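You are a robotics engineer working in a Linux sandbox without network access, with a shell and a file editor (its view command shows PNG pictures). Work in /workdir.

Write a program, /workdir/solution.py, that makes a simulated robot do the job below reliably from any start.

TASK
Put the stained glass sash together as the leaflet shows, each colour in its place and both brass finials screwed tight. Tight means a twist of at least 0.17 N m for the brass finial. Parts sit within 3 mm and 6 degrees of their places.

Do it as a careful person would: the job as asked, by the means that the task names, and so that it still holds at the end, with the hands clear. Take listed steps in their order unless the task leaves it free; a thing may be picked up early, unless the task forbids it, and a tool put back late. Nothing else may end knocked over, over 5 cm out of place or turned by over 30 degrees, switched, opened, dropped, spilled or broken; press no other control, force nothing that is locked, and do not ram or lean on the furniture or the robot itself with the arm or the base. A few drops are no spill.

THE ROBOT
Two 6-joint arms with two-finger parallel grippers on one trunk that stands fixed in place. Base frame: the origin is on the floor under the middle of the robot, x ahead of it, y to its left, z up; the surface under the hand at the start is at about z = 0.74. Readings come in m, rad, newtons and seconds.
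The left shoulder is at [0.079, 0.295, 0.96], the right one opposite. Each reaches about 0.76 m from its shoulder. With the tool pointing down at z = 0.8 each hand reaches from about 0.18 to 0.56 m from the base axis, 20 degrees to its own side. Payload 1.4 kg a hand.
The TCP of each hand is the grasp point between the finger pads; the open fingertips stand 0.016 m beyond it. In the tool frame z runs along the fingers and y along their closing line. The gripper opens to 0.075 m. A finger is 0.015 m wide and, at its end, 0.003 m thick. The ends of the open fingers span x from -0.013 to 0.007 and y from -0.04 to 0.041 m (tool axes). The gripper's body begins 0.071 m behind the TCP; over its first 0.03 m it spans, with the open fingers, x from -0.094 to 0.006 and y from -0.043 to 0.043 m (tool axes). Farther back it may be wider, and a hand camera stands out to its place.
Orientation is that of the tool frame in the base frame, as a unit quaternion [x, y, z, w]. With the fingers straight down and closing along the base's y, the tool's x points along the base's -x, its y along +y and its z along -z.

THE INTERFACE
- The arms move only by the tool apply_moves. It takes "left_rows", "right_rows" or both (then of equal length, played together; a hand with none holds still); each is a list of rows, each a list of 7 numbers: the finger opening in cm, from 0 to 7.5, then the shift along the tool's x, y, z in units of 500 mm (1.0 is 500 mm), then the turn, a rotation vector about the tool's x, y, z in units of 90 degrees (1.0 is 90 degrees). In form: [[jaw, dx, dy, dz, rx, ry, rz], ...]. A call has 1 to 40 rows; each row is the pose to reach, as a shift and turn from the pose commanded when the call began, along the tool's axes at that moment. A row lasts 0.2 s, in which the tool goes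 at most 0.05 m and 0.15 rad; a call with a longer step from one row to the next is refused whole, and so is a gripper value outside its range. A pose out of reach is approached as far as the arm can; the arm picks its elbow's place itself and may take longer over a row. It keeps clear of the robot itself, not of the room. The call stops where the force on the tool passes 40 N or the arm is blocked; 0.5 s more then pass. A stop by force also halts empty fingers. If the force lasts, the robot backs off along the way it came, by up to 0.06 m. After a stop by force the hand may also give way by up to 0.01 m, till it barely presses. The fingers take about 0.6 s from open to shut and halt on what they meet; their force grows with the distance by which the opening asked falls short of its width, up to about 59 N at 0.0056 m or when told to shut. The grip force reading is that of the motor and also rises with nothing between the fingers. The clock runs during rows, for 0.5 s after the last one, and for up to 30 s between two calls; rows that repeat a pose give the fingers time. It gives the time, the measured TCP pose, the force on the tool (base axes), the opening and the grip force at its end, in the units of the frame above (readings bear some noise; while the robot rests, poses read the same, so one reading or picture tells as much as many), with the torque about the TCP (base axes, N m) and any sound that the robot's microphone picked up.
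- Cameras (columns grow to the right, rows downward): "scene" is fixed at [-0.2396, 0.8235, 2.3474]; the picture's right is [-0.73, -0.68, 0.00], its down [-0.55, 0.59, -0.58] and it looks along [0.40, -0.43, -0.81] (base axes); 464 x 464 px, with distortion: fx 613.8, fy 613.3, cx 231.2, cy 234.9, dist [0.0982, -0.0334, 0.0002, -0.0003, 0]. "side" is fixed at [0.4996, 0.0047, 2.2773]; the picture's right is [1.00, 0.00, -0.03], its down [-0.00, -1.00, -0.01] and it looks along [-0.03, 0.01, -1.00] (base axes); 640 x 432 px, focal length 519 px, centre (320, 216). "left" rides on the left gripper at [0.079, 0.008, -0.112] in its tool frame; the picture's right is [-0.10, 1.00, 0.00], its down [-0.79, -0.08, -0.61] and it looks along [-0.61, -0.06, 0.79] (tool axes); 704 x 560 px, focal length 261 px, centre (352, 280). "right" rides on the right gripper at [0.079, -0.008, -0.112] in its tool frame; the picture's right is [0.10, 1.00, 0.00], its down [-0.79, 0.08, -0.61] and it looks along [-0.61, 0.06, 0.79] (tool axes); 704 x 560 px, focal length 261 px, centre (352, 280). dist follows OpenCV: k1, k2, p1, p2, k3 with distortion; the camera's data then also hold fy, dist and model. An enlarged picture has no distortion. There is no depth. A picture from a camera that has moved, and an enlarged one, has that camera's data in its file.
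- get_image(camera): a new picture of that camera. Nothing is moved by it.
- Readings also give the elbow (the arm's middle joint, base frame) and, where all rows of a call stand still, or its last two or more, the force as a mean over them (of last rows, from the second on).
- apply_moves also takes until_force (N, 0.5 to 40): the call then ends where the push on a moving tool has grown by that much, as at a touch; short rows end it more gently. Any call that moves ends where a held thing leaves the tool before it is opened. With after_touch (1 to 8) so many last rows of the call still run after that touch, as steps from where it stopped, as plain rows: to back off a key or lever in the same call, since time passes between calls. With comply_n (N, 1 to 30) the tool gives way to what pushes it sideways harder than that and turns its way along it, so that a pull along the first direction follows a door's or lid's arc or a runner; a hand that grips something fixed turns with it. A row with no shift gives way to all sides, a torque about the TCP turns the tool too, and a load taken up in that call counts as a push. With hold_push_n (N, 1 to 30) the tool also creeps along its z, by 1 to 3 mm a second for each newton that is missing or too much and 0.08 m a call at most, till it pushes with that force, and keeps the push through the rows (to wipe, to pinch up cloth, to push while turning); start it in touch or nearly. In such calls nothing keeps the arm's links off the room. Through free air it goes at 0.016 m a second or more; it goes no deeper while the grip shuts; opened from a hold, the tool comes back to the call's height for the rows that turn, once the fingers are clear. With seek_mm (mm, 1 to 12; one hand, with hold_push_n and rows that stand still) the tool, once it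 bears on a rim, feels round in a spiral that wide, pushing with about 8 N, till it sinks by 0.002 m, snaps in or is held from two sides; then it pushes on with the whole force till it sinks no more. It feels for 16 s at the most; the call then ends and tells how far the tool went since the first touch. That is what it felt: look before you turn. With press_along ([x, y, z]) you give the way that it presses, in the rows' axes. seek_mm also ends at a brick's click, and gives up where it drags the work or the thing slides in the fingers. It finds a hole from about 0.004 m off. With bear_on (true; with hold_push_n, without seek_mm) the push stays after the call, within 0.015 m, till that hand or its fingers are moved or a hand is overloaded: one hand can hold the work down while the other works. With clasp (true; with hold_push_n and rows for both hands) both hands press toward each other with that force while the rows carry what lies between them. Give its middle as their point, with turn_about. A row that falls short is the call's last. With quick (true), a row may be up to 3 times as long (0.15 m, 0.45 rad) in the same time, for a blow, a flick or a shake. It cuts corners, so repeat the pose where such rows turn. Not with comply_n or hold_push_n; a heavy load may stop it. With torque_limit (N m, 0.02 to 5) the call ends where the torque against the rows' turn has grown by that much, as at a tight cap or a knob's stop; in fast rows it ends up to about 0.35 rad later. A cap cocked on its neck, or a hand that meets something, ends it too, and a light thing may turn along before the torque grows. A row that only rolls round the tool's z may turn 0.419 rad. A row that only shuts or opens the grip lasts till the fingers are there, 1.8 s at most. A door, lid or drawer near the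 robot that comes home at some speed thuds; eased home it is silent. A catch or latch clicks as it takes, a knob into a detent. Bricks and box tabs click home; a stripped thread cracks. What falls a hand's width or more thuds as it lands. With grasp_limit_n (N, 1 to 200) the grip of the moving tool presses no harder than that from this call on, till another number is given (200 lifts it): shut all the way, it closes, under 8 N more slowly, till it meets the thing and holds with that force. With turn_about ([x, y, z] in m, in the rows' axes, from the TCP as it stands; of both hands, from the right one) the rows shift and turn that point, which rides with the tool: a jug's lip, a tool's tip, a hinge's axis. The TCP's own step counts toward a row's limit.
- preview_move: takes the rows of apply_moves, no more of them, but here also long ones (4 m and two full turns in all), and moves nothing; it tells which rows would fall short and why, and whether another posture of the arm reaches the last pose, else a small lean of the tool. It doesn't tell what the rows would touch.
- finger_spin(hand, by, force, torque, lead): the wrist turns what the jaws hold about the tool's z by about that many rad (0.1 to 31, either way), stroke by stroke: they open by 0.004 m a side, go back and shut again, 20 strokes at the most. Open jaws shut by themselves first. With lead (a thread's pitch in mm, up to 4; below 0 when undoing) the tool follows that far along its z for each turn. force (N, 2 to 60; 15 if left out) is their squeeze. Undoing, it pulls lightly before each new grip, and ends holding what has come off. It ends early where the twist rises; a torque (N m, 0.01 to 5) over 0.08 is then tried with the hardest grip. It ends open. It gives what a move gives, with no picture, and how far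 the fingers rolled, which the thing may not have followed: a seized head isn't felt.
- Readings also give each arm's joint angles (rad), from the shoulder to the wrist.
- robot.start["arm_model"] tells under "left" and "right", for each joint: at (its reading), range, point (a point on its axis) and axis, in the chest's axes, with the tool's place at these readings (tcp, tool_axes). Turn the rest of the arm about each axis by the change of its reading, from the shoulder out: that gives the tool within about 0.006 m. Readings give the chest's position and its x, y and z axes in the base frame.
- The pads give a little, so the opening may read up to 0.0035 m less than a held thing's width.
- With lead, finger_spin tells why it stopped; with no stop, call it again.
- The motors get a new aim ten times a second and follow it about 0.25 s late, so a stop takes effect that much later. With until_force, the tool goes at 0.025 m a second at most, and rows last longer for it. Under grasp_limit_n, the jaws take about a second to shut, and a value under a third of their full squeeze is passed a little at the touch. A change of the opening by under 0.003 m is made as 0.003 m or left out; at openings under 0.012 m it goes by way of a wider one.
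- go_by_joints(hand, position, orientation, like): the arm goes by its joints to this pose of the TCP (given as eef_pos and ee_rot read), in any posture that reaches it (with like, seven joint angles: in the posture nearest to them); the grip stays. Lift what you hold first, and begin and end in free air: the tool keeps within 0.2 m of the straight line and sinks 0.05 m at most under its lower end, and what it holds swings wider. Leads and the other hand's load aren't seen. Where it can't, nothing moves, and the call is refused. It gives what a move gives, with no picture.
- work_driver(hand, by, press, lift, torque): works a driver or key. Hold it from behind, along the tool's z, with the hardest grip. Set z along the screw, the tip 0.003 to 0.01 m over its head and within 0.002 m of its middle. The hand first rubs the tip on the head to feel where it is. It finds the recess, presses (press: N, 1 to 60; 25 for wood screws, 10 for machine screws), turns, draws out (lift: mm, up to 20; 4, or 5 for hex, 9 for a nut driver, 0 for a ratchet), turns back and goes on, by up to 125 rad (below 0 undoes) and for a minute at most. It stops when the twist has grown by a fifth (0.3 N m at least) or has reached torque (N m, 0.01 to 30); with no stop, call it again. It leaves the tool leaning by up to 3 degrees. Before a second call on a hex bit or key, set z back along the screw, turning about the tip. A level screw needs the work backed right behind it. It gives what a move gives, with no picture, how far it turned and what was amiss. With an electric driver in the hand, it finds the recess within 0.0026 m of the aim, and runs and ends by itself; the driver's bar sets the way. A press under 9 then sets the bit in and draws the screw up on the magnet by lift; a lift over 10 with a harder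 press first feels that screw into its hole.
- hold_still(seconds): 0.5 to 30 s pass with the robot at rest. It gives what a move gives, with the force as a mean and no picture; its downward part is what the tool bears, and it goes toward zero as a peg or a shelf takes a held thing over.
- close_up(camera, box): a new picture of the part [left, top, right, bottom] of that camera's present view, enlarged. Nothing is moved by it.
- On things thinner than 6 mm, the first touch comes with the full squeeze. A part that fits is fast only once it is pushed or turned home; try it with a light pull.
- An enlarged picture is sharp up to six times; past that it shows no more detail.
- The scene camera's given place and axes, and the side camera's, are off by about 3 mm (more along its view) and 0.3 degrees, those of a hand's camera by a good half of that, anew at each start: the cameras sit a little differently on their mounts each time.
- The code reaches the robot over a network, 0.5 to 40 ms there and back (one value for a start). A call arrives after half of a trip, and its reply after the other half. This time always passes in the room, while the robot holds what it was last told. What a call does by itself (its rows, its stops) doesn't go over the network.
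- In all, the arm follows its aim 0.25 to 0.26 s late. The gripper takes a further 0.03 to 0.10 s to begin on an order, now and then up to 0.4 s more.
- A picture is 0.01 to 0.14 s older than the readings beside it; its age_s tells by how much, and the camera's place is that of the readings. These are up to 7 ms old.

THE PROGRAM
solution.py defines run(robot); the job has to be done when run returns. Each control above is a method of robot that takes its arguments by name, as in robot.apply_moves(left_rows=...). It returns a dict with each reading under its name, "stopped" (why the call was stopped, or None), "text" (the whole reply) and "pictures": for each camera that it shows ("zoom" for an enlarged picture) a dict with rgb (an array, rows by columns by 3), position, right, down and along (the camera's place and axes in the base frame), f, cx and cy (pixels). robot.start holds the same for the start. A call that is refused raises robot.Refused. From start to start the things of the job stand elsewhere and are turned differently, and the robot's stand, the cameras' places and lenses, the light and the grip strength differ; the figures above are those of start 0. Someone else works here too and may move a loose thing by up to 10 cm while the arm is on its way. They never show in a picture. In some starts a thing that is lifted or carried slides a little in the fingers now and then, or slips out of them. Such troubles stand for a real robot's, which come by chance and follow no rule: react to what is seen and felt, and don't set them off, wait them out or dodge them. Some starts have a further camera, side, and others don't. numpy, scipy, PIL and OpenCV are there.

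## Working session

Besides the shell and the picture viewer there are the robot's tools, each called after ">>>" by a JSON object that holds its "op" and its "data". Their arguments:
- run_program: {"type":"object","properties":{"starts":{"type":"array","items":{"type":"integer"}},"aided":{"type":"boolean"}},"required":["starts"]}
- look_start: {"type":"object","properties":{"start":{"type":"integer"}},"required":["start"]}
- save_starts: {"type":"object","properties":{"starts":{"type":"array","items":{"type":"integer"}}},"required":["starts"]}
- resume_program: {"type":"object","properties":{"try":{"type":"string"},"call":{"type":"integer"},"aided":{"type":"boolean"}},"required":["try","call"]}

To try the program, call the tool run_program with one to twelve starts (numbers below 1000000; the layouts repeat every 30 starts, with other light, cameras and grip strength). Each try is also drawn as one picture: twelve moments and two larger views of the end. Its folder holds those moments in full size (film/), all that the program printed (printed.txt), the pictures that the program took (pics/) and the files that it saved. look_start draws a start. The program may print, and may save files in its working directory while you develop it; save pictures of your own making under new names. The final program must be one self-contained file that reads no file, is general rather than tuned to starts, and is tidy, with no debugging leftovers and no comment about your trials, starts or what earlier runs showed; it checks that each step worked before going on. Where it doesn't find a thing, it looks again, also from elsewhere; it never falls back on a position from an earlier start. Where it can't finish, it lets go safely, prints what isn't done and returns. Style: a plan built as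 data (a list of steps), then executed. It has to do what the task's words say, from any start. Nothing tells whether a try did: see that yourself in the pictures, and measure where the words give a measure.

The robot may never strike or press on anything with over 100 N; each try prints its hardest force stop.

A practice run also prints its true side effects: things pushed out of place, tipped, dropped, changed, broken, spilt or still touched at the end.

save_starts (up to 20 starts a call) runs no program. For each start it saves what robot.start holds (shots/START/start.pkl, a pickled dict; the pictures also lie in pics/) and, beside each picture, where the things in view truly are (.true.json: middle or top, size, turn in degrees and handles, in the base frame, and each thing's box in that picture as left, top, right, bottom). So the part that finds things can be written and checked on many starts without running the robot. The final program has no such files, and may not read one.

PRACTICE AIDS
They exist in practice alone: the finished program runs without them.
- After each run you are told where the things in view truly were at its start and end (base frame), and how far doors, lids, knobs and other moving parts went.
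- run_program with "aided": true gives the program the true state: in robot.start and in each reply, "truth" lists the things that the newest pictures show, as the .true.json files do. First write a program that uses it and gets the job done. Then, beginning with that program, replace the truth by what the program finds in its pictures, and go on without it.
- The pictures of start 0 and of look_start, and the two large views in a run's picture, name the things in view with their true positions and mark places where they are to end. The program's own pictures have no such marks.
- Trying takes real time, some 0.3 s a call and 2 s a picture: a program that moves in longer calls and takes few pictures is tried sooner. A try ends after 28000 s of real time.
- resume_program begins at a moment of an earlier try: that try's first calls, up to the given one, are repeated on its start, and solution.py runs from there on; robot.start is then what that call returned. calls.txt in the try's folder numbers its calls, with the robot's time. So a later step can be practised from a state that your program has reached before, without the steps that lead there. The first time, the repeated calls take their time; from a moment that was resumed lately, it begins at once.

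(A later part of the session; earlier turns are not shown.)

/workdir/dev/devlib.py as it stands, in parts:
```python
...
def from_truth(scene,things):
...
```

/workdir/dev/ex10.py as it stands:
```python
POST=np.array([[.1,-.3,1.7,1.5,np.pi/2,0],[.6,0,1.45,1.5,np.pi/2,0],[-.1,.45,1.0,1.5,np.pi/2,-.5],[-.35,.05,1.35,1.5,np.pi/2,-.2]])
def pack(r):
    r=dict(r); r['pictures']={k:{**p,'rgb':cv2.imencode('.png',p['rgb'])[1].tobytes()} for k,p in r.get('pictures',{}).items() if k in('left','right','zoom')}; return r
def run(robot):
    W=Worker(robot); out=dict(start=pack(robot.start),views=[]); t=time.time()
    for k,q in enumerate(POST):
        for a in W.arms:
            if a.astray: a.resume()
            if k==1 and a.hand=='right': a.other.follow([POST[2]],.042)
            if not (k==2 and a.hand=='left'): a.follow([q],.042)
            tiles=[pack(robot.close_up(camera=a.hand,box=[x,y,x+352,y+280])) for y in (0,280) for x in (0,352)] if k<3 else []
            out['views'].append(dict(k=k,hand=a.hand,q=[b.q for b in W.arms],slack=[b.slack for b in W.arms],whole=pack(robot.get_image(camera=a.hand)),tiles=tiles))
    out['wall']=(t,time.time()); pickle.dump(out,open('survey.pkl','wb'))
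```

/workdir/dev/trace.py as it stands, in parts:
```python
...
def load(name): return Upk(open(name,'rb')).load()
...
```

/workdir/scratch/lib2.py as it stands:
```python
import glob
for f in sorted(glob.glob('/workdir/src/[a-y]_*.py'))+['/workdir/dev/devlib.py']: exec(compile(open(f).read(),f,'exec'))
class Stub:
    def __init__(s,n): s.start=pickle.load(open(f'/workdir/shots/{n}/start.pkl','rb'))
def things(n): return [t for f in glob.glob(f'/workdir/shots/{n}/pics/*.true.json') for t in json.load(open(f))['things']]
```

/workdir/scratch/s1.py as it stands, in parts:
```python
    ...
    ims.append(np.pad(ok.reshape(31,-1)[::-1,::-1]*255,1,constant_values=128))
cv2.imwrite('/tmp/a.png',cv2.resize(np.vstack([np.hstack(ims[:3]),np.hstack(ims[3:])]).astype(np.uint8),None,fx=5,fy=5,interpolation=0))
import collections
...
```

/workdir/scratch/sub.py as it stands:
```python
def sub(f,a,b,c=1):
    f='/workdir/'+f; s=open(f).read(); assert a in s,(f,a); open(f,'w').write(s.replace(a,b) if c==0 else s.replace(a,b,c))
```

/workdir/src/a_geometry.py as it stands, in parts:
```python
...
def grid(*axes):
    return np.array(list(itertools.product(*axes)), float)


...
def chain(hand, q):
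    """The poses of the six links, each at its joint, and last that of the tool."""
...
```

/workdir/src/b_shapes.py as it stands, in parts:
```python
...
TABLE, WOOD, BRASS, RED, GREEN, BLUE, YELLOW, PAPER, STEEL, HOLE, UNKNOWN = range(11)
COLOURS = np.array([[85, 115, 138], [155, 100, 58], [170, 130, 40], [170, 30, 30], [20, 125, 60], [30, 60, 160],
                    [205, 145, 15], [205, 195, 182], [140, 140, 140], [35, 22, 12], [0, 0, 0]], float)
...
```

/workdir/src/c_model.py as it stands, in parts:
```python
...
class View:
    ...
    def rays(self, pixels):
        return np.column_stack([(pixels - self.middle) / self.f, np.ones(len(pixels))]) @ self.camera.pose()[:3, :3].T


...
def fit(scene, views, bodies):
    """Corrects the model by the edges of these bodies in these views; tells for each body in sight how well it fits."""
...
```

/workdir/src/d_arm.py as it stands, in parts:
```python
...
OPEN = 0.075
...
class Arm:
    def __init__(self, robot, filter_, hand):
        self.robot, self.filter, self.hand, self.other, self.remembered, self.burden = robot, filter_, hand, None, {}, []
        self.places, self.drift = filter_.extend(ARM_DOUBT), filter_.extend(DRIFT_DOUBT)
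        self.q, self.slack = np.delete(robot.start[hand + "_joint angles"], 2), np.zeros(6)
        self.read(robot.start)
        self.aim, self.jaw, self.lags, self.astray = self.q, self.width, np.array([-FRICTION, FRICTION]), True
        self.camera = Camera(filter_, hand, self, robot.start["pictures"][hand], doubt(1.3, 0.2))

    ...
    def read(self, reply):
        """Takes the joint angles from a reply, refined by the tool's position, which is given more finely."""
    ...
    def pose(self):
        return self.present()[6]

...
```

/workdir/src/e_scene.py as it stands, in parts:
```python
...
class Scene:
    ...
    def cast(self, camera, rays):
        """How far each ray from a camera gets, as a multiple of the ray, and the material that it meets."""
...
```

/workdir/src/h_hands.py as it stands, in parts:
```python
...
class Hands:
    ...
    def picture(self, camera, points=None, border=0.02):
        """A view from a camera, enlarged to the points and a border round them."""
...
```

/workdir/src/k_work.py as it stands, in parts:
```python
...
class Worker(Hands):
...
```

>>> {"op": "run_program", "data": {"starts": [31,32,33,35,36,38,39,41,43,46], "aided": true}}

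```text
start 31: the program crashed; ended at 1 s after 2 calls; force stops 0; side effects: none; picture: runs/020_start31/film.png
truly, at the start (base frame, m): sash frame middle [0.663, 0.039, 0.837], turned -59.0 degrees; upright bar middle [0.326, 0.428, 0.828], turned -103.0 degrees; upright bar middle [0.394, 0.412, 0.828], turned -103.0 degrees; blue pane middle [0.308, 0.287, 0.778], turned -90.0 degrees; red pane middle [0.489, -0.266, 0.778], turned -102.0 degrees; blue pane middle [0.372, -0.24, 0.778], turned -102.0 degrees; yellow pane middle [0.431, -0.253, 0.778], turned -102.0 degrees; green pane middle [0.428, 0.287, 0.778], turned -90.0 degrees; yellow pane middle [0.368, 0.287, 0.778], turned -90.0 degrees; cross bar middle [0.682, 0.268, 0.747], turned 8.0 degrees; cross bar middle [0.458, 0.06, 0.747], turned -138.0 degrees; cross bar middle [0.521, -0.027, 0.747], turned -85.0 degrees; head rail middle [0.304, 0.033, 0.75], turned -70.0 degrees; brass finial middle [0.613, 0.435, 0.752], turned -116.0 degrees; brass finial middle [0.433, -0.111, 0.752], turned 110.0 degrees; pane rack middle [0.368, 0.287, 0.75], turned -90.0 degrees
truly, at the end (base frame, m): sash frame middle [0.663, 0.039, 0.837], turned -59.0 degrees; upright bar middle [0.326, 0.428, 0.828], turned -103.0 degrees; upright bar middle [0.394, 0.412, 0.828], turned -103.0 degrees; blue pane middle [0.308, 0.287, 0.778], turned -90.0 degrees; red pane middle [0.489, -0.266, 0.778], turned -102.0 degrees; blue pane middle [0.372, -0.24, 0.778], turned -102.0 degrees; yellow pane middle [0.431, -0.253, 0.778], turned -102.0 degrees; green pane middle [0.428, 0.287, 0.778], turned -90.0 degrees; yellow pane middle [0.368, 0.287, 0.778], turned -90.0 degrees; cross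 bar middle [0.682, 0.268, 0.747], turned 8.0 degrees; cross bar middle [0.458, 0.06, 0.747], turned -138.0 degrees; cross bar middle [0.521, -0.027, 0.747], turned -85.0 degrees; head rail middle [0.304, 0.033, 0.75], turned -70.0 degrees; brass finial middle [0.613, 0.435, 0.752], turned -116.0 degrees; brass finial middle [0.433, -0.111, 0.752], turned 110.0 degrees; pane rack middle [0.368, 0.287, 0.75], turned -90.0 degrees
Traceback (most recent call last):
  File "solution.py", line 1599, in run
    if not (k==2 and a.hand=='left'): a.follow([q],.042)
                                      ~~~~~~~~^^^^^^^^^^
  File "solution.py", line 689, in follow
    self.send(np.clip(aims, JOINT_LOW + 0.005, JOINT_HIGH - 0.005), **options)
    ~~~~~~~~~^^^^^^^^^^^^^^^^^^^^^^^^^^^^^^^^^^^^^^^^^^^^^^^^^^^^^^^^^^^^^^^^^
  File "solution.py", line 663, in send
    self.call("apply_moves", **{self.hand + "_rows": rows}, **options)
    ~~~~~~~~~^^^^^^^^^^^^^^^^^^^^^^^^^^^^^^^^^^^^^^^^^^^^^^^^^^^^^^^^^
  File "solution.py", line 606, in call
    reply = getattr(self.robot, control)(**arguments)
Refused: 7.51 is not a number from 0 to 7.5

start 32: the program ran to its end; ended at 20 s after 42 calls; force stops 0; side effects: none; picture: runs/020_start32/film.png
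truly, at the start (base frame, m): sash frame middle [0.48, 0.05, 0.837], turned -90.0 degrees; upright bar middle [0.376, 0.442, 0.828], turned -82.0 degrees; upright bar middle [0.446, 0.451, 0.828], turned -82.0 degrees; blue pane middle [0.397, 0.333, 0.778], turned -102.0 degrees; red pane middle [0.497, -0.239, 0.778], turned -112.0 degrees; blue pane middle [0.386, -0.194, 0.778], turned -112.0 degrees; yellow pane middle [0.441, -0.217, 0.778], turned -112.0 degrees; green pane middle [0.514, 0.307, 0.778], turned -102.0 degrees; yellow pane middle [0.456, 0.32, 0.778], turned -102.0 degrees; cross bar middle [0.578, 0.001, 0.747], turned -94.0 degrees; cross bar middle [0.556, 0.189, 0.747], turned -66.0 degrees; cross bar middle [0.565, -0.115, 0.747], turned 90.0 degrees; head rail middle [0.298, 0.072, 0.75], turned 101.0 degrees; brass finial middle [0.59, 0.358, 0.752], turned -36.0 degrees; brass finial middle [0.387, -0.037, 0.752], turned -107.0 degrees; mullion block middle [0.411, 0.446, 0.751], turned -82.0 degrees
truly, at the end (base frame, m): sash frame middle [0.48, 0.05, 0.837], turned -90.0 degrees; upright bar middle [0.376, 0.442, 0.828], turned -82.0 degrees; upright bar middle [0.446, 0.451, 0.828], turned -82.0 degrees; blue pane middle [0.397, 0.333, 0.778], turned -102.0 degrees; red pane middle [0.497, -0.239, 0.778], turned -112.0 degrees; blue pane middle [0.386, -0.194, 0.778], turned -112.0 degrees; yellow pane middle [0.441, -0.217, 0.778], turned -112.0 degrees; green pane middle [0.514, 0.307, 0.778], turned -102.0 degrees; yellow pane middle [0.456, 0.32, 0.778], turned -102.0 degrees; cross bar middle [0.578, 0.001, 0.747], turned -94.0 degrees; cross bar middle [0.556, 0.189, 0.747], turned -66.0 degrees; cross bar middle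 [0.565, -0.115, 0.747], turned 90.0 degrees; head rail middle [0.298, 0.072, 0.75], turned 101.0 degrees; brass finial middle [0.59, 0.358, 0.752], turned -36.0 degrees; brass finial middle [0.387, -0.037, 0.752], turned -107.0 degrees; mullion block middle [0.411, 0.446, 0.751], turned -82.0 degrees

start 33: the program ran to its end; ended at 20 s after 42 calls; force stops 0; side effects: none; picture: runs/020_start33/film.png
truly, at the start (base frame, m): sash frame middle [0.593, 0.056, 0.837], turned -24.0 degrees; upright bar middle [0.382, 0.425, 0.828], turned -100.0 degrees; upright bar middle [0.451, 0.413, 0.828], turned -100.0 degrees; blue pane middle [0.324, 0.286, 0.778], turned -88.0 degrees; red pane middle [0.395, -0.246, 0.778], turned -89.0 degrees; blue pane middle [0.275, -0.249, 0.778], turned -89.0 degrees; yellow pane middle [0.335, -0.248, 0.778], turned -89.0 degrees; green pane middle [0.444, 0.29, 0.778], turned -88.0 degrees; yellow pane middle [0.384, 0.288, 0.778], turned -88.0 degrees; cross bar middle [0.221, 0.352, 0.747], turned -152.0 degrees; cross bar middle [0.51, -0.121, 0.747], turned -116.0 degrees; cross bar middle [0.326, -0.388, 0.747], turned -176.0 degrees; head rail middle [0.294, 0.086, 0.75], turned 133.0 degrees; brass finial middle [0.292, 0.384, 0.752], turned 97.0 degrees; brass finial middle [0.483, -0.203, 0.752], turned -133.0 degrees; pane rack middle [0.384, 0.288, 0.75], turned -88.0 degrees
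truly, at the end (base frame, m): sash frame middle [0.593, 0.056, 0.837], turned -24.0 degrees; upright bar middle [0.382, 0.425, 0.828], turned -100.0 degrees; upright bar middle [0.451, 0.413, 0.828], turned -100.0 degrees; blue pane middle [0.324, 0.286, 0.778], turned -88.0 degrees; red pane middle [0.395, -0.246, 0.778], turned -89.0 degrees; blue pane middle [0.275, -0.249, 0.778], turned -89.0 degrees; yellow pane middle [0.335, -0.248, 0.778], turned -89.0 degrees; green pane middle [0.444, 0.29, 0.778], turned -88.0 degrees; yellow pane middle [0.384, 0.288, 0.778], turned -88.0 degrees; cross bar middle [0.221, 0.352, 0.747], turned -152.0 degrees; cross bar middle [0.51, -0.121, 0.747], turned -116.0 degrees; cross bar middle [0.326, -0.388, 0.747], turned -176.0 degrees; head rail middle [0.294, 0.086, 0.75], turned 133.0 degrees; brass finial middle [0.292, 0.384, 0.752], turned 97.0 degrees; brass finial middle [0.483, -0.203, 0.752], turned -133.0 degrees; mullion block middle [0.417, 0.419, 0.751], turned -100.0 degrees

start 35: the program crashed; ended at 1 s after 2 calls; force stops 0; side effects: none; picture: runs/020_start35/film.png
truly, at the start (base frame, m): sash frame middle [0.514, 0.012, 0.837], turned -82.0 degrees; upright bar middle [0.415, 0.455, 0.828], turned -87.0 degrees; upright bar middle [0.485, 0.459, 0.828], turned -87.0 degrees; blue pane middle [0.516, 0.297, 0.778], turned -80.0 degrees; red pane middle [0.571, -0.259, 0.778], turned -92.0 degrees; blue pane middle [0.451, -0.255, 0.778], turned -92.0 degrees; yellow pane middle [0.511, -0.257, 0.778], turned -92.0 degrees; green pane middle [0.635, 0.317, 0.778], turned -80.0 degrees; yellow pane middle [0.576, 0.307, 0.778], turned -80.0 degrees; cross bar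 middle [0.414, 0.032, 0.747], turned 81.0 degrees; cross bar middle [0.656, 0.133, 0.747], turned -7.0 degrees; cross bar middle [0.398, -0.107, 0.747], turned -71.0 degrees; head rail middle [0.319, 0.003, 0.75], turned -100.0 degrees; brass finial middle [0.32, 0.341, 0.752], turned -21.0 degrees; brass finial middle [0.381, -0.227, 0.752], turned -126.0 degrees; mullion block middle [0.45, 0.457, 0.751], turned -87.0 degrees
truly, at the end (base frame, m): sash frame middle [0.514, 0.012, 0.837], turned -82.0 degrees; upright bar middle [0.415, 0.455, 0.828], turned -87.0 degrees; upright bar middle [0.485, 0.459, 0.828], turned -87.0 degrees; blue pane middle [0.516, 0.297, 0.778], turned -80.0 degrees; red pane middle [0.571, -0.259, 0.778], turned -92.0 degrees; blue pane middle [0.451, -0.255, 0.778], turned -92.0 degrees; yellow pane middle [0.511, -0.257, 0.778], turned -92.0 degrees; green pane middle [0.635, 0.317, 0.778], turned -80.0 degrees; yellow pane middle [0.576, 0.307, 0.778], turned -80.0 degrees; cross bar middle [0.414, 0.032, 0.747], turned 81.0 degrees; cross bar middle [0.656, 0.133, 0.747], turned -7.0 degrees; cross bar middle [0.398, -0.107, 0.747], turned -71.0 degrees; head rail middle [0.319, 0.003, 0.75], turned -100.0 degrees; brass finial middle [0.32, 0.341, 0.752], turned -21.0 degrees; brass finial middle [0.381, -0.227, 0.752], turned -126.0 degrees; mullion block middle [0.45, 0.457, 0.751], turned -87.0 degrees
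Traceback (most recent call last):
  File "solution.py", line 1599, in run
    if not (k==2 and a.hand=='left'): a.follow([q],.042)
                                      ~~~~~~~~^^^^^^^^^^
  File "solution.py", line 689, in follow
    self.send(np.clip(aims, JOINT_LOW + 0.005, JOINT_HIGH - 0.005), **options)
    ~~~~~~~~~^^^^^^^^^^^^^^^^^^^^^^^^^^^^^^^^^^^^^^^^^^^^^^^^^^^^^^^^^^^^^^^^^
  File "solution.py", line 663, in send
    self.call("apply_moves", **{self.hand + "_rows": rows}, **options)
    ~~~~~~~~~^^^^^^^^^^^^^^^^^^^^^^^^^^^^^^^^^^^^^^^^^^^^^^^^^^^^^^^^^
  File "solution.py", line 606, in call
    reply = getattr(self.robot, control)(**arguments)
Refused: 7.51 is not a number from 0 to 7.5

start 36: the program ran to its end; ended at 20 s after 42 calls; force stops 0; side effects: none; picture: runs/020_start36/film.png
truly, at the start (base frame, m): sash frame middle [0.651, 0.03, 0.837], turned 143.0 degrees; upright bar middle [0.42, 0.428, 0.828], turned -120.0 degrees; upright bar middle [0.48, 0.393, 0.828], turned -120.0 degrees; blue pane middle [0.432, 0.279, 0.778], turned -112.0 degrees; red pane middle [0.582, -0.313, 0.778], turned -107.0 degrees; blue pane middle [0.467, -0.278, 0.778], turned -107.0 degrees; yellow pane middle [0.524, -0.296, 0.778], turned -107.0 degrees; green pane middle [0.543, 0.234, 0.778], turned -112.0 degrees; yellow pane middle [0.487, 0.257, 0.778], turned -112.0 degrees; cross bar middle [0.628, 0.22, 0.747], turned 66.0 degrees; cross bar middle [0.448, -0.02, 0.747], turned -79.0 degrees; cross bar middle [0.554, -0.193, 0.747], turned -169.0 degrees; head rail middle [0.322, 0.028, 0.75], turned 99.0 degrees; brass finial middle [0.294, 0.352, 0.752], turned 134.0 degrees; brass finial middle [0.348, -0.215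, 0.752], turned 92.0 degrees; mullion block middle [0.45, 0.41, 0.751], turned -120.0 degrees
truly, at the end (base frame, m): sash frame middle [0.651, 0.03, 0.837], turned 143.0 degrees; upright bar middle [0.42, 0.428, 0.828], turned -120.0 degrees; upright bar middle [0.48, 0.393, 0.828], turned -120.0 degrees; blue pane middle [0.432, 0.279, 0.778], turned -112.0 degrees; red pane middle [0.582, -0.313, 0.778], turned -107.0 degrees; blue pane middle [0.467, -0.278, 0.778], turned -107.0 degrees; yellow pane middle [0.524, -0.296, 0.778], turned -107.0 degrees; green pane middle [0.543, 0.234, 0.778], turned -112.0 degrees; yellow pane middle [0.487, 0.257, 0.778], turned -112.0 degrees; cross bar middle [0.628, 0.22, 0.747], turned 66.0 degrees; cross bar middle [0.448, -0.02, 0.747], turned -79.0 degrees; cross bar middle [0.554, -0.193, 0.747], turned -169.0 degrees; head rail middle [0.322, 0.028, 0.75], turned 99.0 degrees; brass finial middle [0.294, 0.352, 0.752], turned 134.0 degrees; brass finial middle [0.348, -0.215, 0.752], turned 92.0 degrees; mullion block middle [0.45, 0.41, 0.751], turned -120.0 degrees

start 38: the program ran to its end; ended at 19 s after 42 calls; force stops 0; side effects: none; picture: runs/020_start38/film.png
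truly, at the start (base frame, m): sash frame middle [0.475, -0.084, 0.837], turned -91.0 degrees; upright bar middle [0.3, 0.35, 0.828], turned -98.0 degrees; upright bar middle [0.369, 0.34, 0.828], turned -98.0 degrees; blue pane middle [0.342, 0.237, 0.778], turned -100.0 degrees; red pane middle [0.521, -0.313, 0.778], turned -90.0 degrees; blue pane middle [0.401, -0.314, 0.778], turned -90.0 degrees; yellow pane middle [0.461, -0.314, 0.778], turned -90.0 degrees; green pane middle [0.46, 0.216, 0.778], turned -100.0 degrees; yellow pane middle [0.401, 0.226, 0.778], turned -100.0 degrees; cross bar middle [0.611, 0.069, 0.747], turned 174.0 degrees; cross bar middle [0.589, -0.095, 0.747], turned 13.0 degrees; cross bar middle [0.407, -0.409, 0.747], turned -18.0 degrees; head rail middle [0.324, -0.063, 0.75], turned -83.0 degrees; brass finial middle [0.546, 0.118, 0.752], turned 92.0 degrees; brass finial middle [0.394, -0.128, 0.752], turned -135.0 degrees; mullion block middle [0.335, 0.345, 0.751], turned -98.0 degrees
truly, at the end (base frame, m): sash frame middle [0.475, -0.084, 0.837], turned -91.0 degrees; upright bar middle [0.3, 0.35, 0.828], turned -98.0 degrees; upright bar middle [0.369, 0.34, 0.828], turned -98.0 degrees; blue pane middle [0.342, 0.237, 0.778], turned -100.0 degrees; red pane middle [0.521, -0.313, 0.778], turned -90.0 degrees; blue pane middle [0.401, -0.314, 0.778], turned -90.0 degrees; yellow pane middle [0.461, -0.314, 0.778], turned -90.0 degrees; green pane middle [0.46, 0.216, 0.778], turned -100.0 degrees; yellow pane middle [0.401, 0.226, 0.778], turned -100.0 degrees; cross bar middle [0.611, 0.069, 0.747], turned 174.0 degrees; cross bar middle [0.589, -0.095, 0.747], turned 13.0 degrees; cross bar middle [0.407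, -0.409, 0.747], turned -18.0 degrees; head rail middle [0.324, -0.063, 0.75], turned -83.0 degrees; brass finial middle [0.546, 0.118, 0.752], turned 92.0 degrees; brass finial middle [0.394, -0.128, 0.752], turned -135.0 degrees; mullion block middle [0.335, 0.345, 0.751], turned -98.0 degrees

start 39: the program ran to its end; ended at 19 s after 42 calls; force stops 0; side effects: none; picture: runs/020_start39/film.png
truly, at the start (base frame, m): sash frame middle [0.564, 0.254, 0.837], turned 1.0 degrees; upright bar middle [0.343, 0.518, 0.828], turned -92.0 degrees; upright bar middle [0.413, 0.516, 0.828], turned -92.0 degrees; blue pane middle [0.439, 0.391, 0.778], turned -89.0 degrees; red pane middle [0.652, -0.137, 0.778], turned -88.0 degrees; blue pane middle [0.532, -0.141, 0.778], turned -88.0 degrees; yellow pane middle [0.592, -0.139, 0.778], turned -88.0 degrees; green pane middle [0.559, 0.393, 0.778], turned -89.0 degrees; yellow pane middle [0.499, 0.392, 0.778], turned -89.0 degrees; cross bar middle [0.341, 0.354, 0.747], turned 100.0 degrees; cross bar middle [0.62, 0.045, 0.747], turned 63.0 degrees; cross bar middle [0.265, -0.063, 0.747], turned 47.0 degrees; head rail middle [0.43, 0.021, 0.75], turned -80.0 degrees; brass finial middle [0.404, 0.593, 0.752], turned 60.0 degrees; brass finial middle [0.255, 0.2, 0.752], turned 85.0 degrees; pane rack middle [0.499, 0.392, 0.75], turned -89.0 degrees
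truly, at the end (base frame, m): sash frame middle [0.564, 0.254, 0.837], turned 1.0 degrees; upright bar middle [0.343, 0.518, 0.828], turned -92.0 degrees; upright bar middle [0.413, 0.516, 0.828], turned -92.0 degrees; blue pane middle [0.439, 0.391, 0.778], turned -89.0 degrees; red pane middle [0.652, -0.137, 0.778], turned -88.0 degrees; blue pane middle [0.532, -0.141, 0.778], turned -88.0 degrees; yellow pane middle [0.592, -0.139, 0.778], turned -88.0 degrees; green pane middle [0.559, 0.393, 0.778], turned -89.0 degrees; yellow pane middle [0.499, 0.392, 0.778], turned -89.0 degrees; cross bar middle [0.341, 0.354, 0.747], turned 100.0 degrees; cross bar middle [0.62, 0.045, 0.747], turned 63.0 degrees; cross bar middle [0.265, -0.063, 0.747], turned 47.0 degrees; head rail middle [0.43, 0.021, 0.75], turned -80.0 degrees; brass finial middle [0.404, 0.593, 0.752], turned 60.0 degrees; brass finial middle [0.255, 0.2, 0.752], turned 85.0 degrees; mullion block middle [0.378, 0.517, 0.751], turned -92.0 degrees

start 41: the program ran to its end; ended at 18 s after 42 calls; force stops 0; side effects: none; picture: runs/020_start41/film.png
truly, at the start (base frame, m): sash frame middle [0.492, -0.096, 0.837], turned -80.0 degrees; upright bar middle [0.344, 0.315, 0.828], turned -98.0 degrees; upright bar middle [0.413, 0.305, 0.828], turned -98.0 degrees; blue pane middle [0.491, 0.176, 0.778], turned -88.0 degrees; red pane middle [0.559, -0.406, 0.778], turned -86.0 degrees; blue pane middle [0.44, -0.415, 0.778], turned -86.0 degrees; yellow pane middle [0.5, -0.41, 0.778], turned -86.0 degrees; green pane middle [0.611, 0.181, 0.778], turned -88.0 degrees; yellow pane middle [0.551, 0.179, 0.778], turned -88.0 degrees; cross bar middle [0.695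, -0.09, 0.747], turned -102.0 degrees; cross bar middle [0.386, 0.012, 0.747], turned 87.0 degrees; cross bar middle [0.613, -0.091, 0.747], turned -55.0 degrees; head rail middle [0.338, -0.36, 0.75], turned 76.0 degrees; brass finial middle [0.415, 0.149, 0.752], turned 135.0 degrees; brass finial middle [0.64, -0.268, 0.752], turned -73.0 degrees; mullion block middle [0.379, 0.31, 0.751], turned -98.0 degrees
truly, at the end (base frame, m): sash frame middle [0.492, -0.096, 0.837], turned -80.0 degrees; upright bar middle [0.344, 0.315, 0.828], turned -98.0 degrees; upright bar middle [0.413, 0.305, 0.828], turned -98.0 degrees; blue pane middle [0.491, 0.176, 0.778], turned -88.0 degrees; red pane middle [0.559, -0.406, 0.778], turned -86.0 degrees; blue pane middle [0.44, -0.415, 0.778], turned -86.0 degrees; yellow pane middle [0.5, -0.41, 0.778], turned -86.0 degrees; green pane middle [0.611, 0.181, 0.778], turned -88.0 degrees; yellow pane middle [0.551, 0.179, 0.778], turned -88.0 degrees; cross bar middle [0.695, -0.09, 0.747], turned -102.0 degrees; cross bar middle [0.386, 0.012, 0.747], turned 87.0 degrees; cross bar middle [0.613, -0.091, 0.747], turned -55.0 degrees; head rail middle [0.338, -0.36, 0.75], turned 76.0 degrees; brass finial middle [0.415, 0.149, 0.752], turned 135.0 degrees; brass finial middle [0.64, -0.268, 0.752], turned -73.0 degrees; mullion block middle [0.379, 0.31, 0.751], turned -98.0 degrees

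start 43: the program ran to its end; ended at 19 s after 42 calls; force stops 0; side effects: none; picture: runs/020_start43/film.png
truly, at the start (base frame, m): sash frame middle [0.51, 0.035, 0.837], turned 98.0 degrees; upright bar middle [0.461, 0.429, 0.828], turned -104.0 degrees; upright bar middle [0.53, 0.412, 0.828], turned -104.0 degrees; blue pane middle [0.574, 0.281, 0.778], turned -82.0 degrees; red pane middle [0.553, -0.256, 0.778], turned -84.0 degrees; blue pane middle [0.434, -0.269, 0.778], turned -84.0 degrees; yellow pane middle [0.493, -0.262, 0.778], turned -84.0 degrees; green pane middle [0.692, 0.299, 0.778], turned -82.0 degrees; yellow pane middle [0.633, 0.29, 0.778], turned -82.0 degrees; cross bar middle [0.467, 0.277, 0.747], turned 123.0 degrees; cross bar middle [0.662, 0.125, 0.747], turned -93.0 degrees; cross bar middle [0.366, 0.057, 0.747], turned -77.0 degrees; head rail middle [0.305, 0.004, 0.75], turned -87.0 degrees; brass finial middle [0.322, 0.216, 0.752], turned 93.0 degrees; brass finial middle [0.616, -0.103, 0.752], turned -175.0 degrees; pane rack middle [0.493, -0.262, 0.75], turned -84.0 degrees
truly, at the end (base frame, m): sash frame middle [0.51, 0.035, 0.837], turned 98.0 degrees; upright bar middle [0.461, 0.429, 0.828], turned -104.0 degrees; upright bar middle [0.53, 0.412, 0.828], turned -104.0 degrees; blue pane middle [0.574, 0.281, 0.778], turned -82.0 degrees; red pane middle [0.553, -0.256, 0.778], turned -84.0 degrees; blue pane middle [0.434, -0.269, 0.778], turned -84.0 degrees; yellow pane middle [0.493, -0.262, 0.778], turned -84.0 degrees; green pane middle [0.692, 0.299, 0.778], turned -82.0 degrees; yellow pane middle [0.633, 0.29, 0.778], turned -82.0 degrees; cross bar middle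 [0.467, 0.277, 0.747], turned 123.0 degrees; cross bar middle [0.662, 0.125, 0.747], turned -93.0 degrees; cross bar middle [0.366, 0.057, 0.747], turned -77.0 degrees; head rail middle [0.305, 0.004, 0.75], turned -87.0 degrees; brass finial middle [0.322, 0.216, 0.752], turned 93.0 degrees; brass finial middle [0.616, -0.103, 0.752], turned -175.0 degrees; mullion block middle [0.496, 0.421, 0.751], turned -104.0 degrees

start 46: the program ran to its end; ended at 19 s after 42 calls; force stops 0; side effects: none; picture: runs/020_start46/film.png
truly, at the start (base frame, m): sash frame middle [0.539, -0.016, 0.837], turned -79.0 degrees; upright bar middle [0.41, 0.362, 0.828], turned -99.0 degrees; upright bar middle [0.479, 0.352, 0.828], turned -99.0 degrees; blue pane middle [0.474, 0.229, 0.778], turned -94.0 degrees; red pane middle [0.485, -0.297, 0.778], turned -62.0 degrees; blue pane middle [0.379, -0.354, 0.778], turned -62.0 degrees; yellow pane middle [0.432, -0.325, 0.778], turned -62.0 degrees; green pane middle [0.594, 0.222, 0.778], turned -94.0 degrees; yellow pane middle [0.534, 0.225, 0.778], turned -94.0 degrees; cross bar middle [0.657, 0.271, 0.747], turned 87.0 degrees; cross bar middle [0.35, 0.253, 0.747], turned -29.0 degrees; cross bar middle [0.295, -0.304, 0.747], turned -105.0 degrees; head rail middle [0.397, 0.02, 0.75], turned 92.0 degrees; brass finial middle [0.33, 0.183, 0.752], turned 83.0 degrees; brass finial middle [0.321, -0.146, 0.752], turned 36.0 degrees; mullion block middle [0.445, 0.357, 0.751], turned -99.0 degrees
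truly, at the end (base frame, m): sash frame middle [0.539, -0.016, 0.837], turned -79.0 degrees; upright bar middle [0.41, 0.362, 0.828], turned -99.0 degrees; upright bar middle [0.479, 0.352, 0.828], turned -99.0 degrees; blue pane middle [0.474, 0.229, 0.778], turned -94.0 degrees; red pane middle [0.485, -0.297, 0.778], turned -62.0 degrees; blue pane middle [0.379, -0.354, 0.778], turned -62.0 degrees; yellow pane middle [0.432, -0.325, 0.778], turned -62.0 degrees; green pane middle [0.594, 0.222, 0.778], turned -94.0 degrees; yellow pane middle [0.534, 0.225, 0.778], turned -94.0 degrees; cross bar middle [0.657, 0.271, 0.747], turned 87.0 degrees; cross bar middle [0.35, 0.253, 0.747], turned -29.0 degrees; cross bar middle [0.295, -0.304, 0.747], turned -105.0 degrees; head rail middle [0.397, 0.02, 0.75], turned 92.0 degrees; brass finial middle [0.33, 0.183, 0.752], turned 83.0 degrees; brass finial middle [0.321, -0.146, 0.752], turned 36.0 degrees; mullion block middle [0.445, 0.357, 0.751], turned -99.0 degrees
```

```bash
cd /workdir; python - <<'EOF'
import pickle,glob,cv2,numpy as np
exec(open('/workdir/scratch/sub.py').read())
sub('src/d_arm.py','self.aim, self.jaw, self.lags, self.astray = self.q, self.width,','self.aim, self.jaw, self.lags, self.astray = self.q, OPEN,')
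t0=None; ims=[]
for f in sorted(glob.glob('runs/020_*/survey.pkl')):
    d=pickle.load(open(f,'rb')); t0=t0 or d['wall'][0]; print(f,np.round(np.array(d['wall'])-t0),end='; ')
    ims.append(cv2.resize(cv2.imdecode(np.frombuffer(d['views'][len(ims)%2]['whole']['pictures'][d['views'][len(ims)%2]['hand']]['rgb'],np.uint8),1)[::-1,::-1,::-1],None,fx=.55,fy=.55,interpolation=3))
cv2.imwrite('/tmp/a.png',np.vstack([np.hstack(ims[:4]),np.hstack(ims[4:8])]))
EOF
```

```text
runs/020_start32/survey.pkl [ 0. 29.]; runs/020_start33/survey.pkl [14. 43.]; runs/020_start36/survey.pkl [14. 43.]; runs/020_start38/survey.pkl [-2. 26.]; runs/020_start39/survey.pkl [14. 42.]; runs/020_start41/survey.pkl [26. 53.]; runs/020_start43/survey.pkl [14. 43.]; runs/020_start46/survey.pkl [28. 55.]; 
```

View /tmp/a.png

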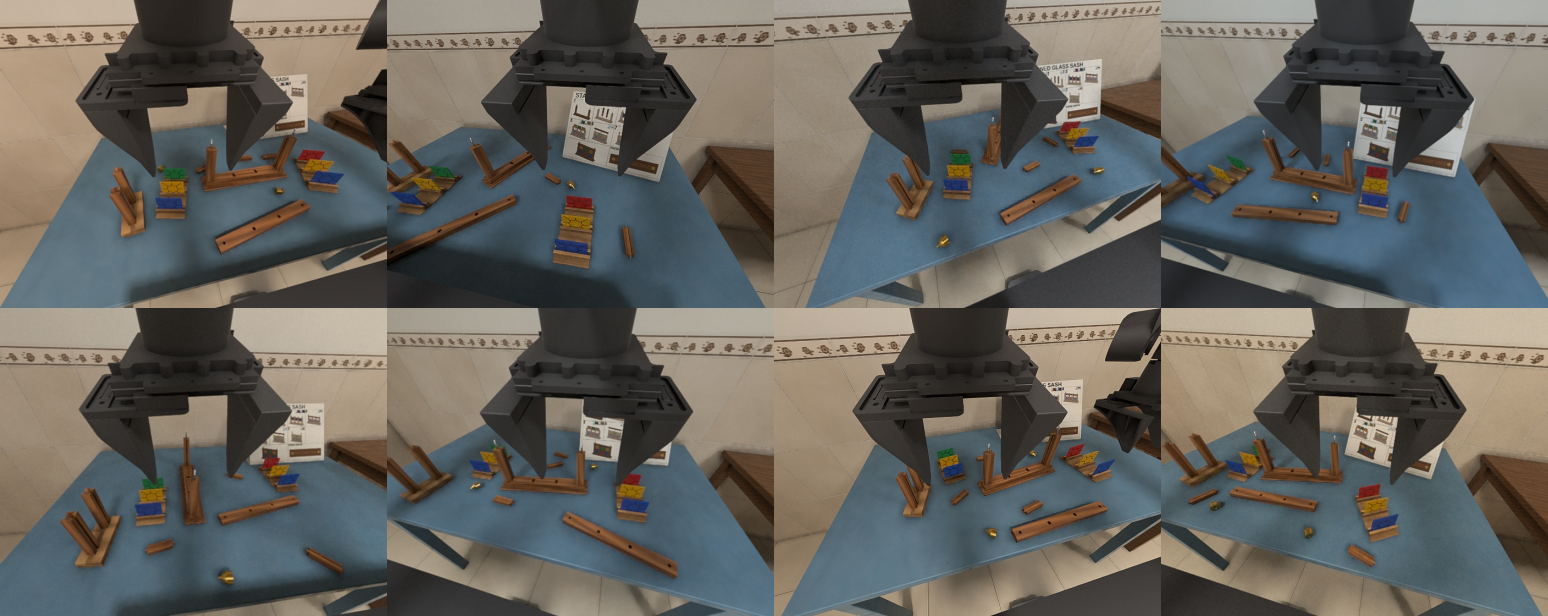

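```bash
cd /workdir; cat > scratch/lib4.py <<'EOF'
exec(open('/workdir/scratch/lib2.py').read())
def unpack(r):
    r=dict(r); r['pictures']={k:{**p,'rgb':cv2.imdecode(np.frombuffer(p['rgb'],np.uint8),1)} for k,p in r['pictures'].items()}; return r
class Replay:
    def __init__(s,n):
        d=pickle.load(open(glob.glob(f'/workdir/runs/*_start{n}/survey.pkl')[0],'rb')); s.start=unpack(d['start']); s.views=d['views']; s.pics=0
        s.things=[t for t in things(n%30)]
    def go(s,W,i):
        s.v=v=s.views[i]; s.mosaic=None
        for a,q,sl in zip(W.arms,v['q'],v['slack']):
            r={a.hand+'_joint angles':np.insert(q,2,0),a.hand+'_eef_pos':chain(a.hand,q)[6,:3,3],a.hand+'_grip_width':.075}; a.read(r); a.slack=sl
        return W.arms[v['hand']=='right']
    def get_image(s,camera): s.pics+=1; return unpack(s.v['whole'])
    def close_up(s,camera,box):
        s.pics+=1; p=unpack(s.v['whole'])['pictures'][camera]
        if s.mosaic is None:
            T=[unpack(t)['pictures']['zoom']['rgb'] for t in s.v['tiles']]; s.mosaic=np.vstack([np.hstack(T[:2]),np.hstack(T[2:])]) if T else cv2.resize(p['rgb'],None,fx=2,fy=2,interpolation=2)
        k=704/(box[2]-box[0]); im=cv2.warpAffine(s.mosaic,np.array([[2/k,0,2*box[0]+1/k-.5],[0,2/k,2*box[1]+1/k-.5]]),(704,560),flags=cv2.INTER_CUBIC|cv2.WARP_INVERSE_MAP)
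        return dict(pictures=dict(zoom={**p,'rgb':im,'f':p['f']*k,'cx':(p['cx']-box[0])*k,'cy':(p['cy']-box[1])*k}))
STARTS=[32,33,36,38,39,41,43,46]
EOF
cat > scratch/s2.py <<'EOF'
exec(open('/workdir/scratch/lib4.py').read())
import collections; S=collections.defaultdict(list)
for n in STARTS:
    r=Replay(n); W=Worker(r); sc=W.scene; from_truth(sc,r.things)
    for i in range(4):
        a=r.go(W,i); v=W.picture(a.camera); su=fit(sc,[v],sc.bodies)
        if i<2: print(n,i,' '.join('%s %.2f'%(b.kind[:2],s) for b,s in sorted(su.items(),key=lambda x:x[0].kind)))
        px=grid(np.arange(0,704,2),np.arange(0,400,2)); t,m=zip(*[sc.cast(a.camera,v.rays(p)) for p in np.array_split(px,8)]); t=np.concatenate(t); m=np.concatenate(m)
        P=a.camera.pose()[:3,3]+t[:,None]*v.rays(px); m[(m==TABLE)&((P[:,0]<.35)|(P[:,0]>.65)|(abs(P[:,1])>.5))]=UNKNOWN
        M=m.reshape(352,200).astype(np.uint8); good=(cv2.erode(M,np.ones((3,3)))==cv2.dilate(M,np.ones((3,3)))).ravel()
        L=np.log(cv2.blur(v.rgb,(3,3))+8.)[px[:,1].astype(int),px[:,0].astype(int)]; L=L-np.median(L[m==TABLE],axis=0); c=np.column_stack([L[:,0]-L[:,1],L[:,2]-L[:,1],L[:,1]])
        for k in range(7): S[k].append(c[good&(m==k)][::(40 if k==0 else 1)])
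        S[7].append(c[(P[:,0]>1.5)&(t>1)][::20]); S[8].append(c[t<.2][::20])
im=np.zeros((700,700,3),np.uint8)
for k in (1,3,4,5,6,7,8,0,2):
    c=np.vstack(S[k]); print(k,len(c),np.percentile(c,[5,50,95],axis=0).T.round(2).tolist())
    for p in c[::1+len(c)//3000]: cv2.circle(im,(int(350+p[0]*170),int(250-p[1]*170)),1,tuple((255,255,255) if k==2 else COLOURS[k][::-1]),-1)
cv2.imwrite('/tmp/a.png',im)
EOF
time OMP_NUM_THREADS=1 python scratch/s2.py
```

```text
32 0 bl 0.59 bl 0.65 bl 0.64 cr 0.39 cr 0.51 fi 0.47 fi 0.50 fr 0.65 gr 0.61 he 0.58 ra 0.57 ra 0.59 re 0.70 up 0.57 up 0.57 ye 0.63 ye 0.68
32 1 bl 0.64 bl 0.65 bl 0.57 cr 0.53 cr 0.62 fi 0.59 fr 0.65 gr 0.49 he 0.70 ra 0.60 ra 0.61 re 0.65 up 0.59 up 0.53 ye 0.58 ye 0.59
33 0 bl 0.67 bl 0.66 bl 0.68 cr 0.58 cr 0.55 cr 0.60 fi 0.34 fi 0.49 fr 0.67 gr 0.59 he 0.65 ra 0.66 ra 0.61 re 0.50 up 0.64 up 0.64 ye 0.73 ye 0.58
33 1 bl 0.58 bl 0.72 bl 0.63 cr 0.57 cr 0.62 fi 0.55 fr 0.67 gr 0.58 he 0.68 ra 0.67 ra 0.61 re 0.66 up 0.53 up 0.54 ye 0.51 ye 0.71
36 0 bl 0.65 bl 0.67 bl 0.60 cr 0.47 cr 0.56 cr 0.56 fi 0.30 fi 0.59 fr 0.61 gr 0.66 he 0.72 ra 0.59 ra 0.58 re 0.64 up 0.60 up 0.67 ye 0.70 ye 0.69
36 1 bl 0.67 bl 0.62 bl 0.64 cr 0.51 cr 0.51 cr 0.60 fi 0.49 fi 0.50 fr 0.55 gr 0.58 he 0.69 ra 0.61 ra 0.61 re 0.67 up 0.55 up 0.54 ye 0.65 ye 0.60
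38 0 bl 0.62 bl 0.49 bl 0.67 cr 0.54 cr 0.61 cr 0.61 fi 0.44 fi 0.40 fr 0.58 gr 0.60 he 0.72 ra 0.69 ra 0.60 up 0.54 up 0.59 ye 0.58 ye 0.64
38 1 bl 0.60 bl 0.65 bl 0.62 cr 0.52 cr 0.66 cr 0.47 fi 0.50 fr 0.65 gr 0.48 he 0.68 ra 0.62 ra 0.67 re 0.68 up 0.58 ye 0.59 ye 0.61
39 0 bl 0.67 bl 0.60 bl 0.65 cr 0.58 cr 0.51 cr 0.56 fi 0.52 fr 0.57 gr 0.62 he 0.66 ra 0.56 ra 0.61 up 0.60 up 0.62 ye 0.70 ye 0.66
39 1 bl 0.66 bl 0.50 bl 0.68 cr 0.57 cr 0.59 fi 0.68 fr 0.68 gr 0.61 he 0.64 ra 0.63 ra 0.57 re 0.68 ye 0.71
41 0 bl 0.67 bl 0.52 bl 0.65 cr 0.62 fi 0.39 fi 0.61 fr 0.62 gr 0.65 he 0.66 ra 0.56 ra 0.61 re 0.61 up 0.47 up 0.66 ye 0.58 ye 0.69
41 1 bl 0.59 bl 0.56 bl 0.65 cr 0.59 cr 0.53 cr 0.52 fi 0.48 fi 0.39 fr 0.64 gr 0.46 he 0.73 ra 0.55 ra 0.59 up 0.53 up 0.49 ye 0.67 ye 0.71
43 0 bl 0.64 bl 0.52 bl 0.71 cr 0.62 cr 0.59 cr 0.64 fi 0.22 fi 0.63 fr 0.63 gr 0.68 he 0.72 ra 0.57 ra 0.61 re 0.67 up 0.65 up 0.63 ye 0.56 ye 0.72
43 1 bl 0.67 bl 0.60 bl 0.64 cr 0.60 cr 0.62 fi 0.21 fi 0.53 fr 0.68 gr 0.65 he 0.67 ra 0.57 ra 0.54 re 0.70 up 0.52 up 0.50 ye 0.62 ye 0.67
46 0 bl 0.66 bl 0.65 bl 0.58 cr 0.56 cr 0.61 cr 0.61 fi 0.30 fi 0.62 fr 0.60 gr 0.66 he 0.67 ra 0.63 ra 0.54 re 0.63 up 0.59 up 0.60 ye 0.62 ye 0.69
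46 1 bl 0.64 bl 0.61 bl 0.64 cr 0.58 cr 0.65 fi 0.18 fi 0.56 fr 0.66 he 0.69 ra 0.65 ra 0.60 re 0.53 up 0.44 up 0.39 ye 0.63 ye 0.65
1 108109 [[0.49, 0.6, 0.66], [-0.65, -0.53, -0.45], [-0.83, -0.31, 0.04]]
3 3302 [[1.25, 1.42, 1.54], [-0.37, -0.2, -0.09], [-1.21, -1.05, -0.88]]
4 2910 [[-0.88, -0.73, -0.53], [-0.76, -0.69, -0.62], [-0.32, -0.12, -0.02]]
5 8052 [[-0.36, -0.16, 0.03], [0.45, 0.51, 0.55], [-0.72, -0.55, -0.44]]
6 7395 [[0.51, 0.53, 0.56], [-2.34, -1.85, -1.34], [-0.16, 0.07, 0.16]]
7 2286 [[0.26, 0.31, 0.33], [-0.27, -0.25, -0.18], [0.33, 0.43, 0.63]]
8 14769 [[0.1, 0.27, 0.34], [-0.27, -0.17, -0.06], [-1.01, -0.59, 0.46]]
0 6853 [[-0.03, -0.01, 0.03], [-0.03, 0.0, 0.02], [-0.23, 0.01, 0.14]]
2 1368 [[0.21, 0.43, 0.54], [-1.01, -0.76, -0.35], [-0.6, -0.11, 0.62]]
real	0m39.592s
user	0m36.705s
sys	0m2.812s
```

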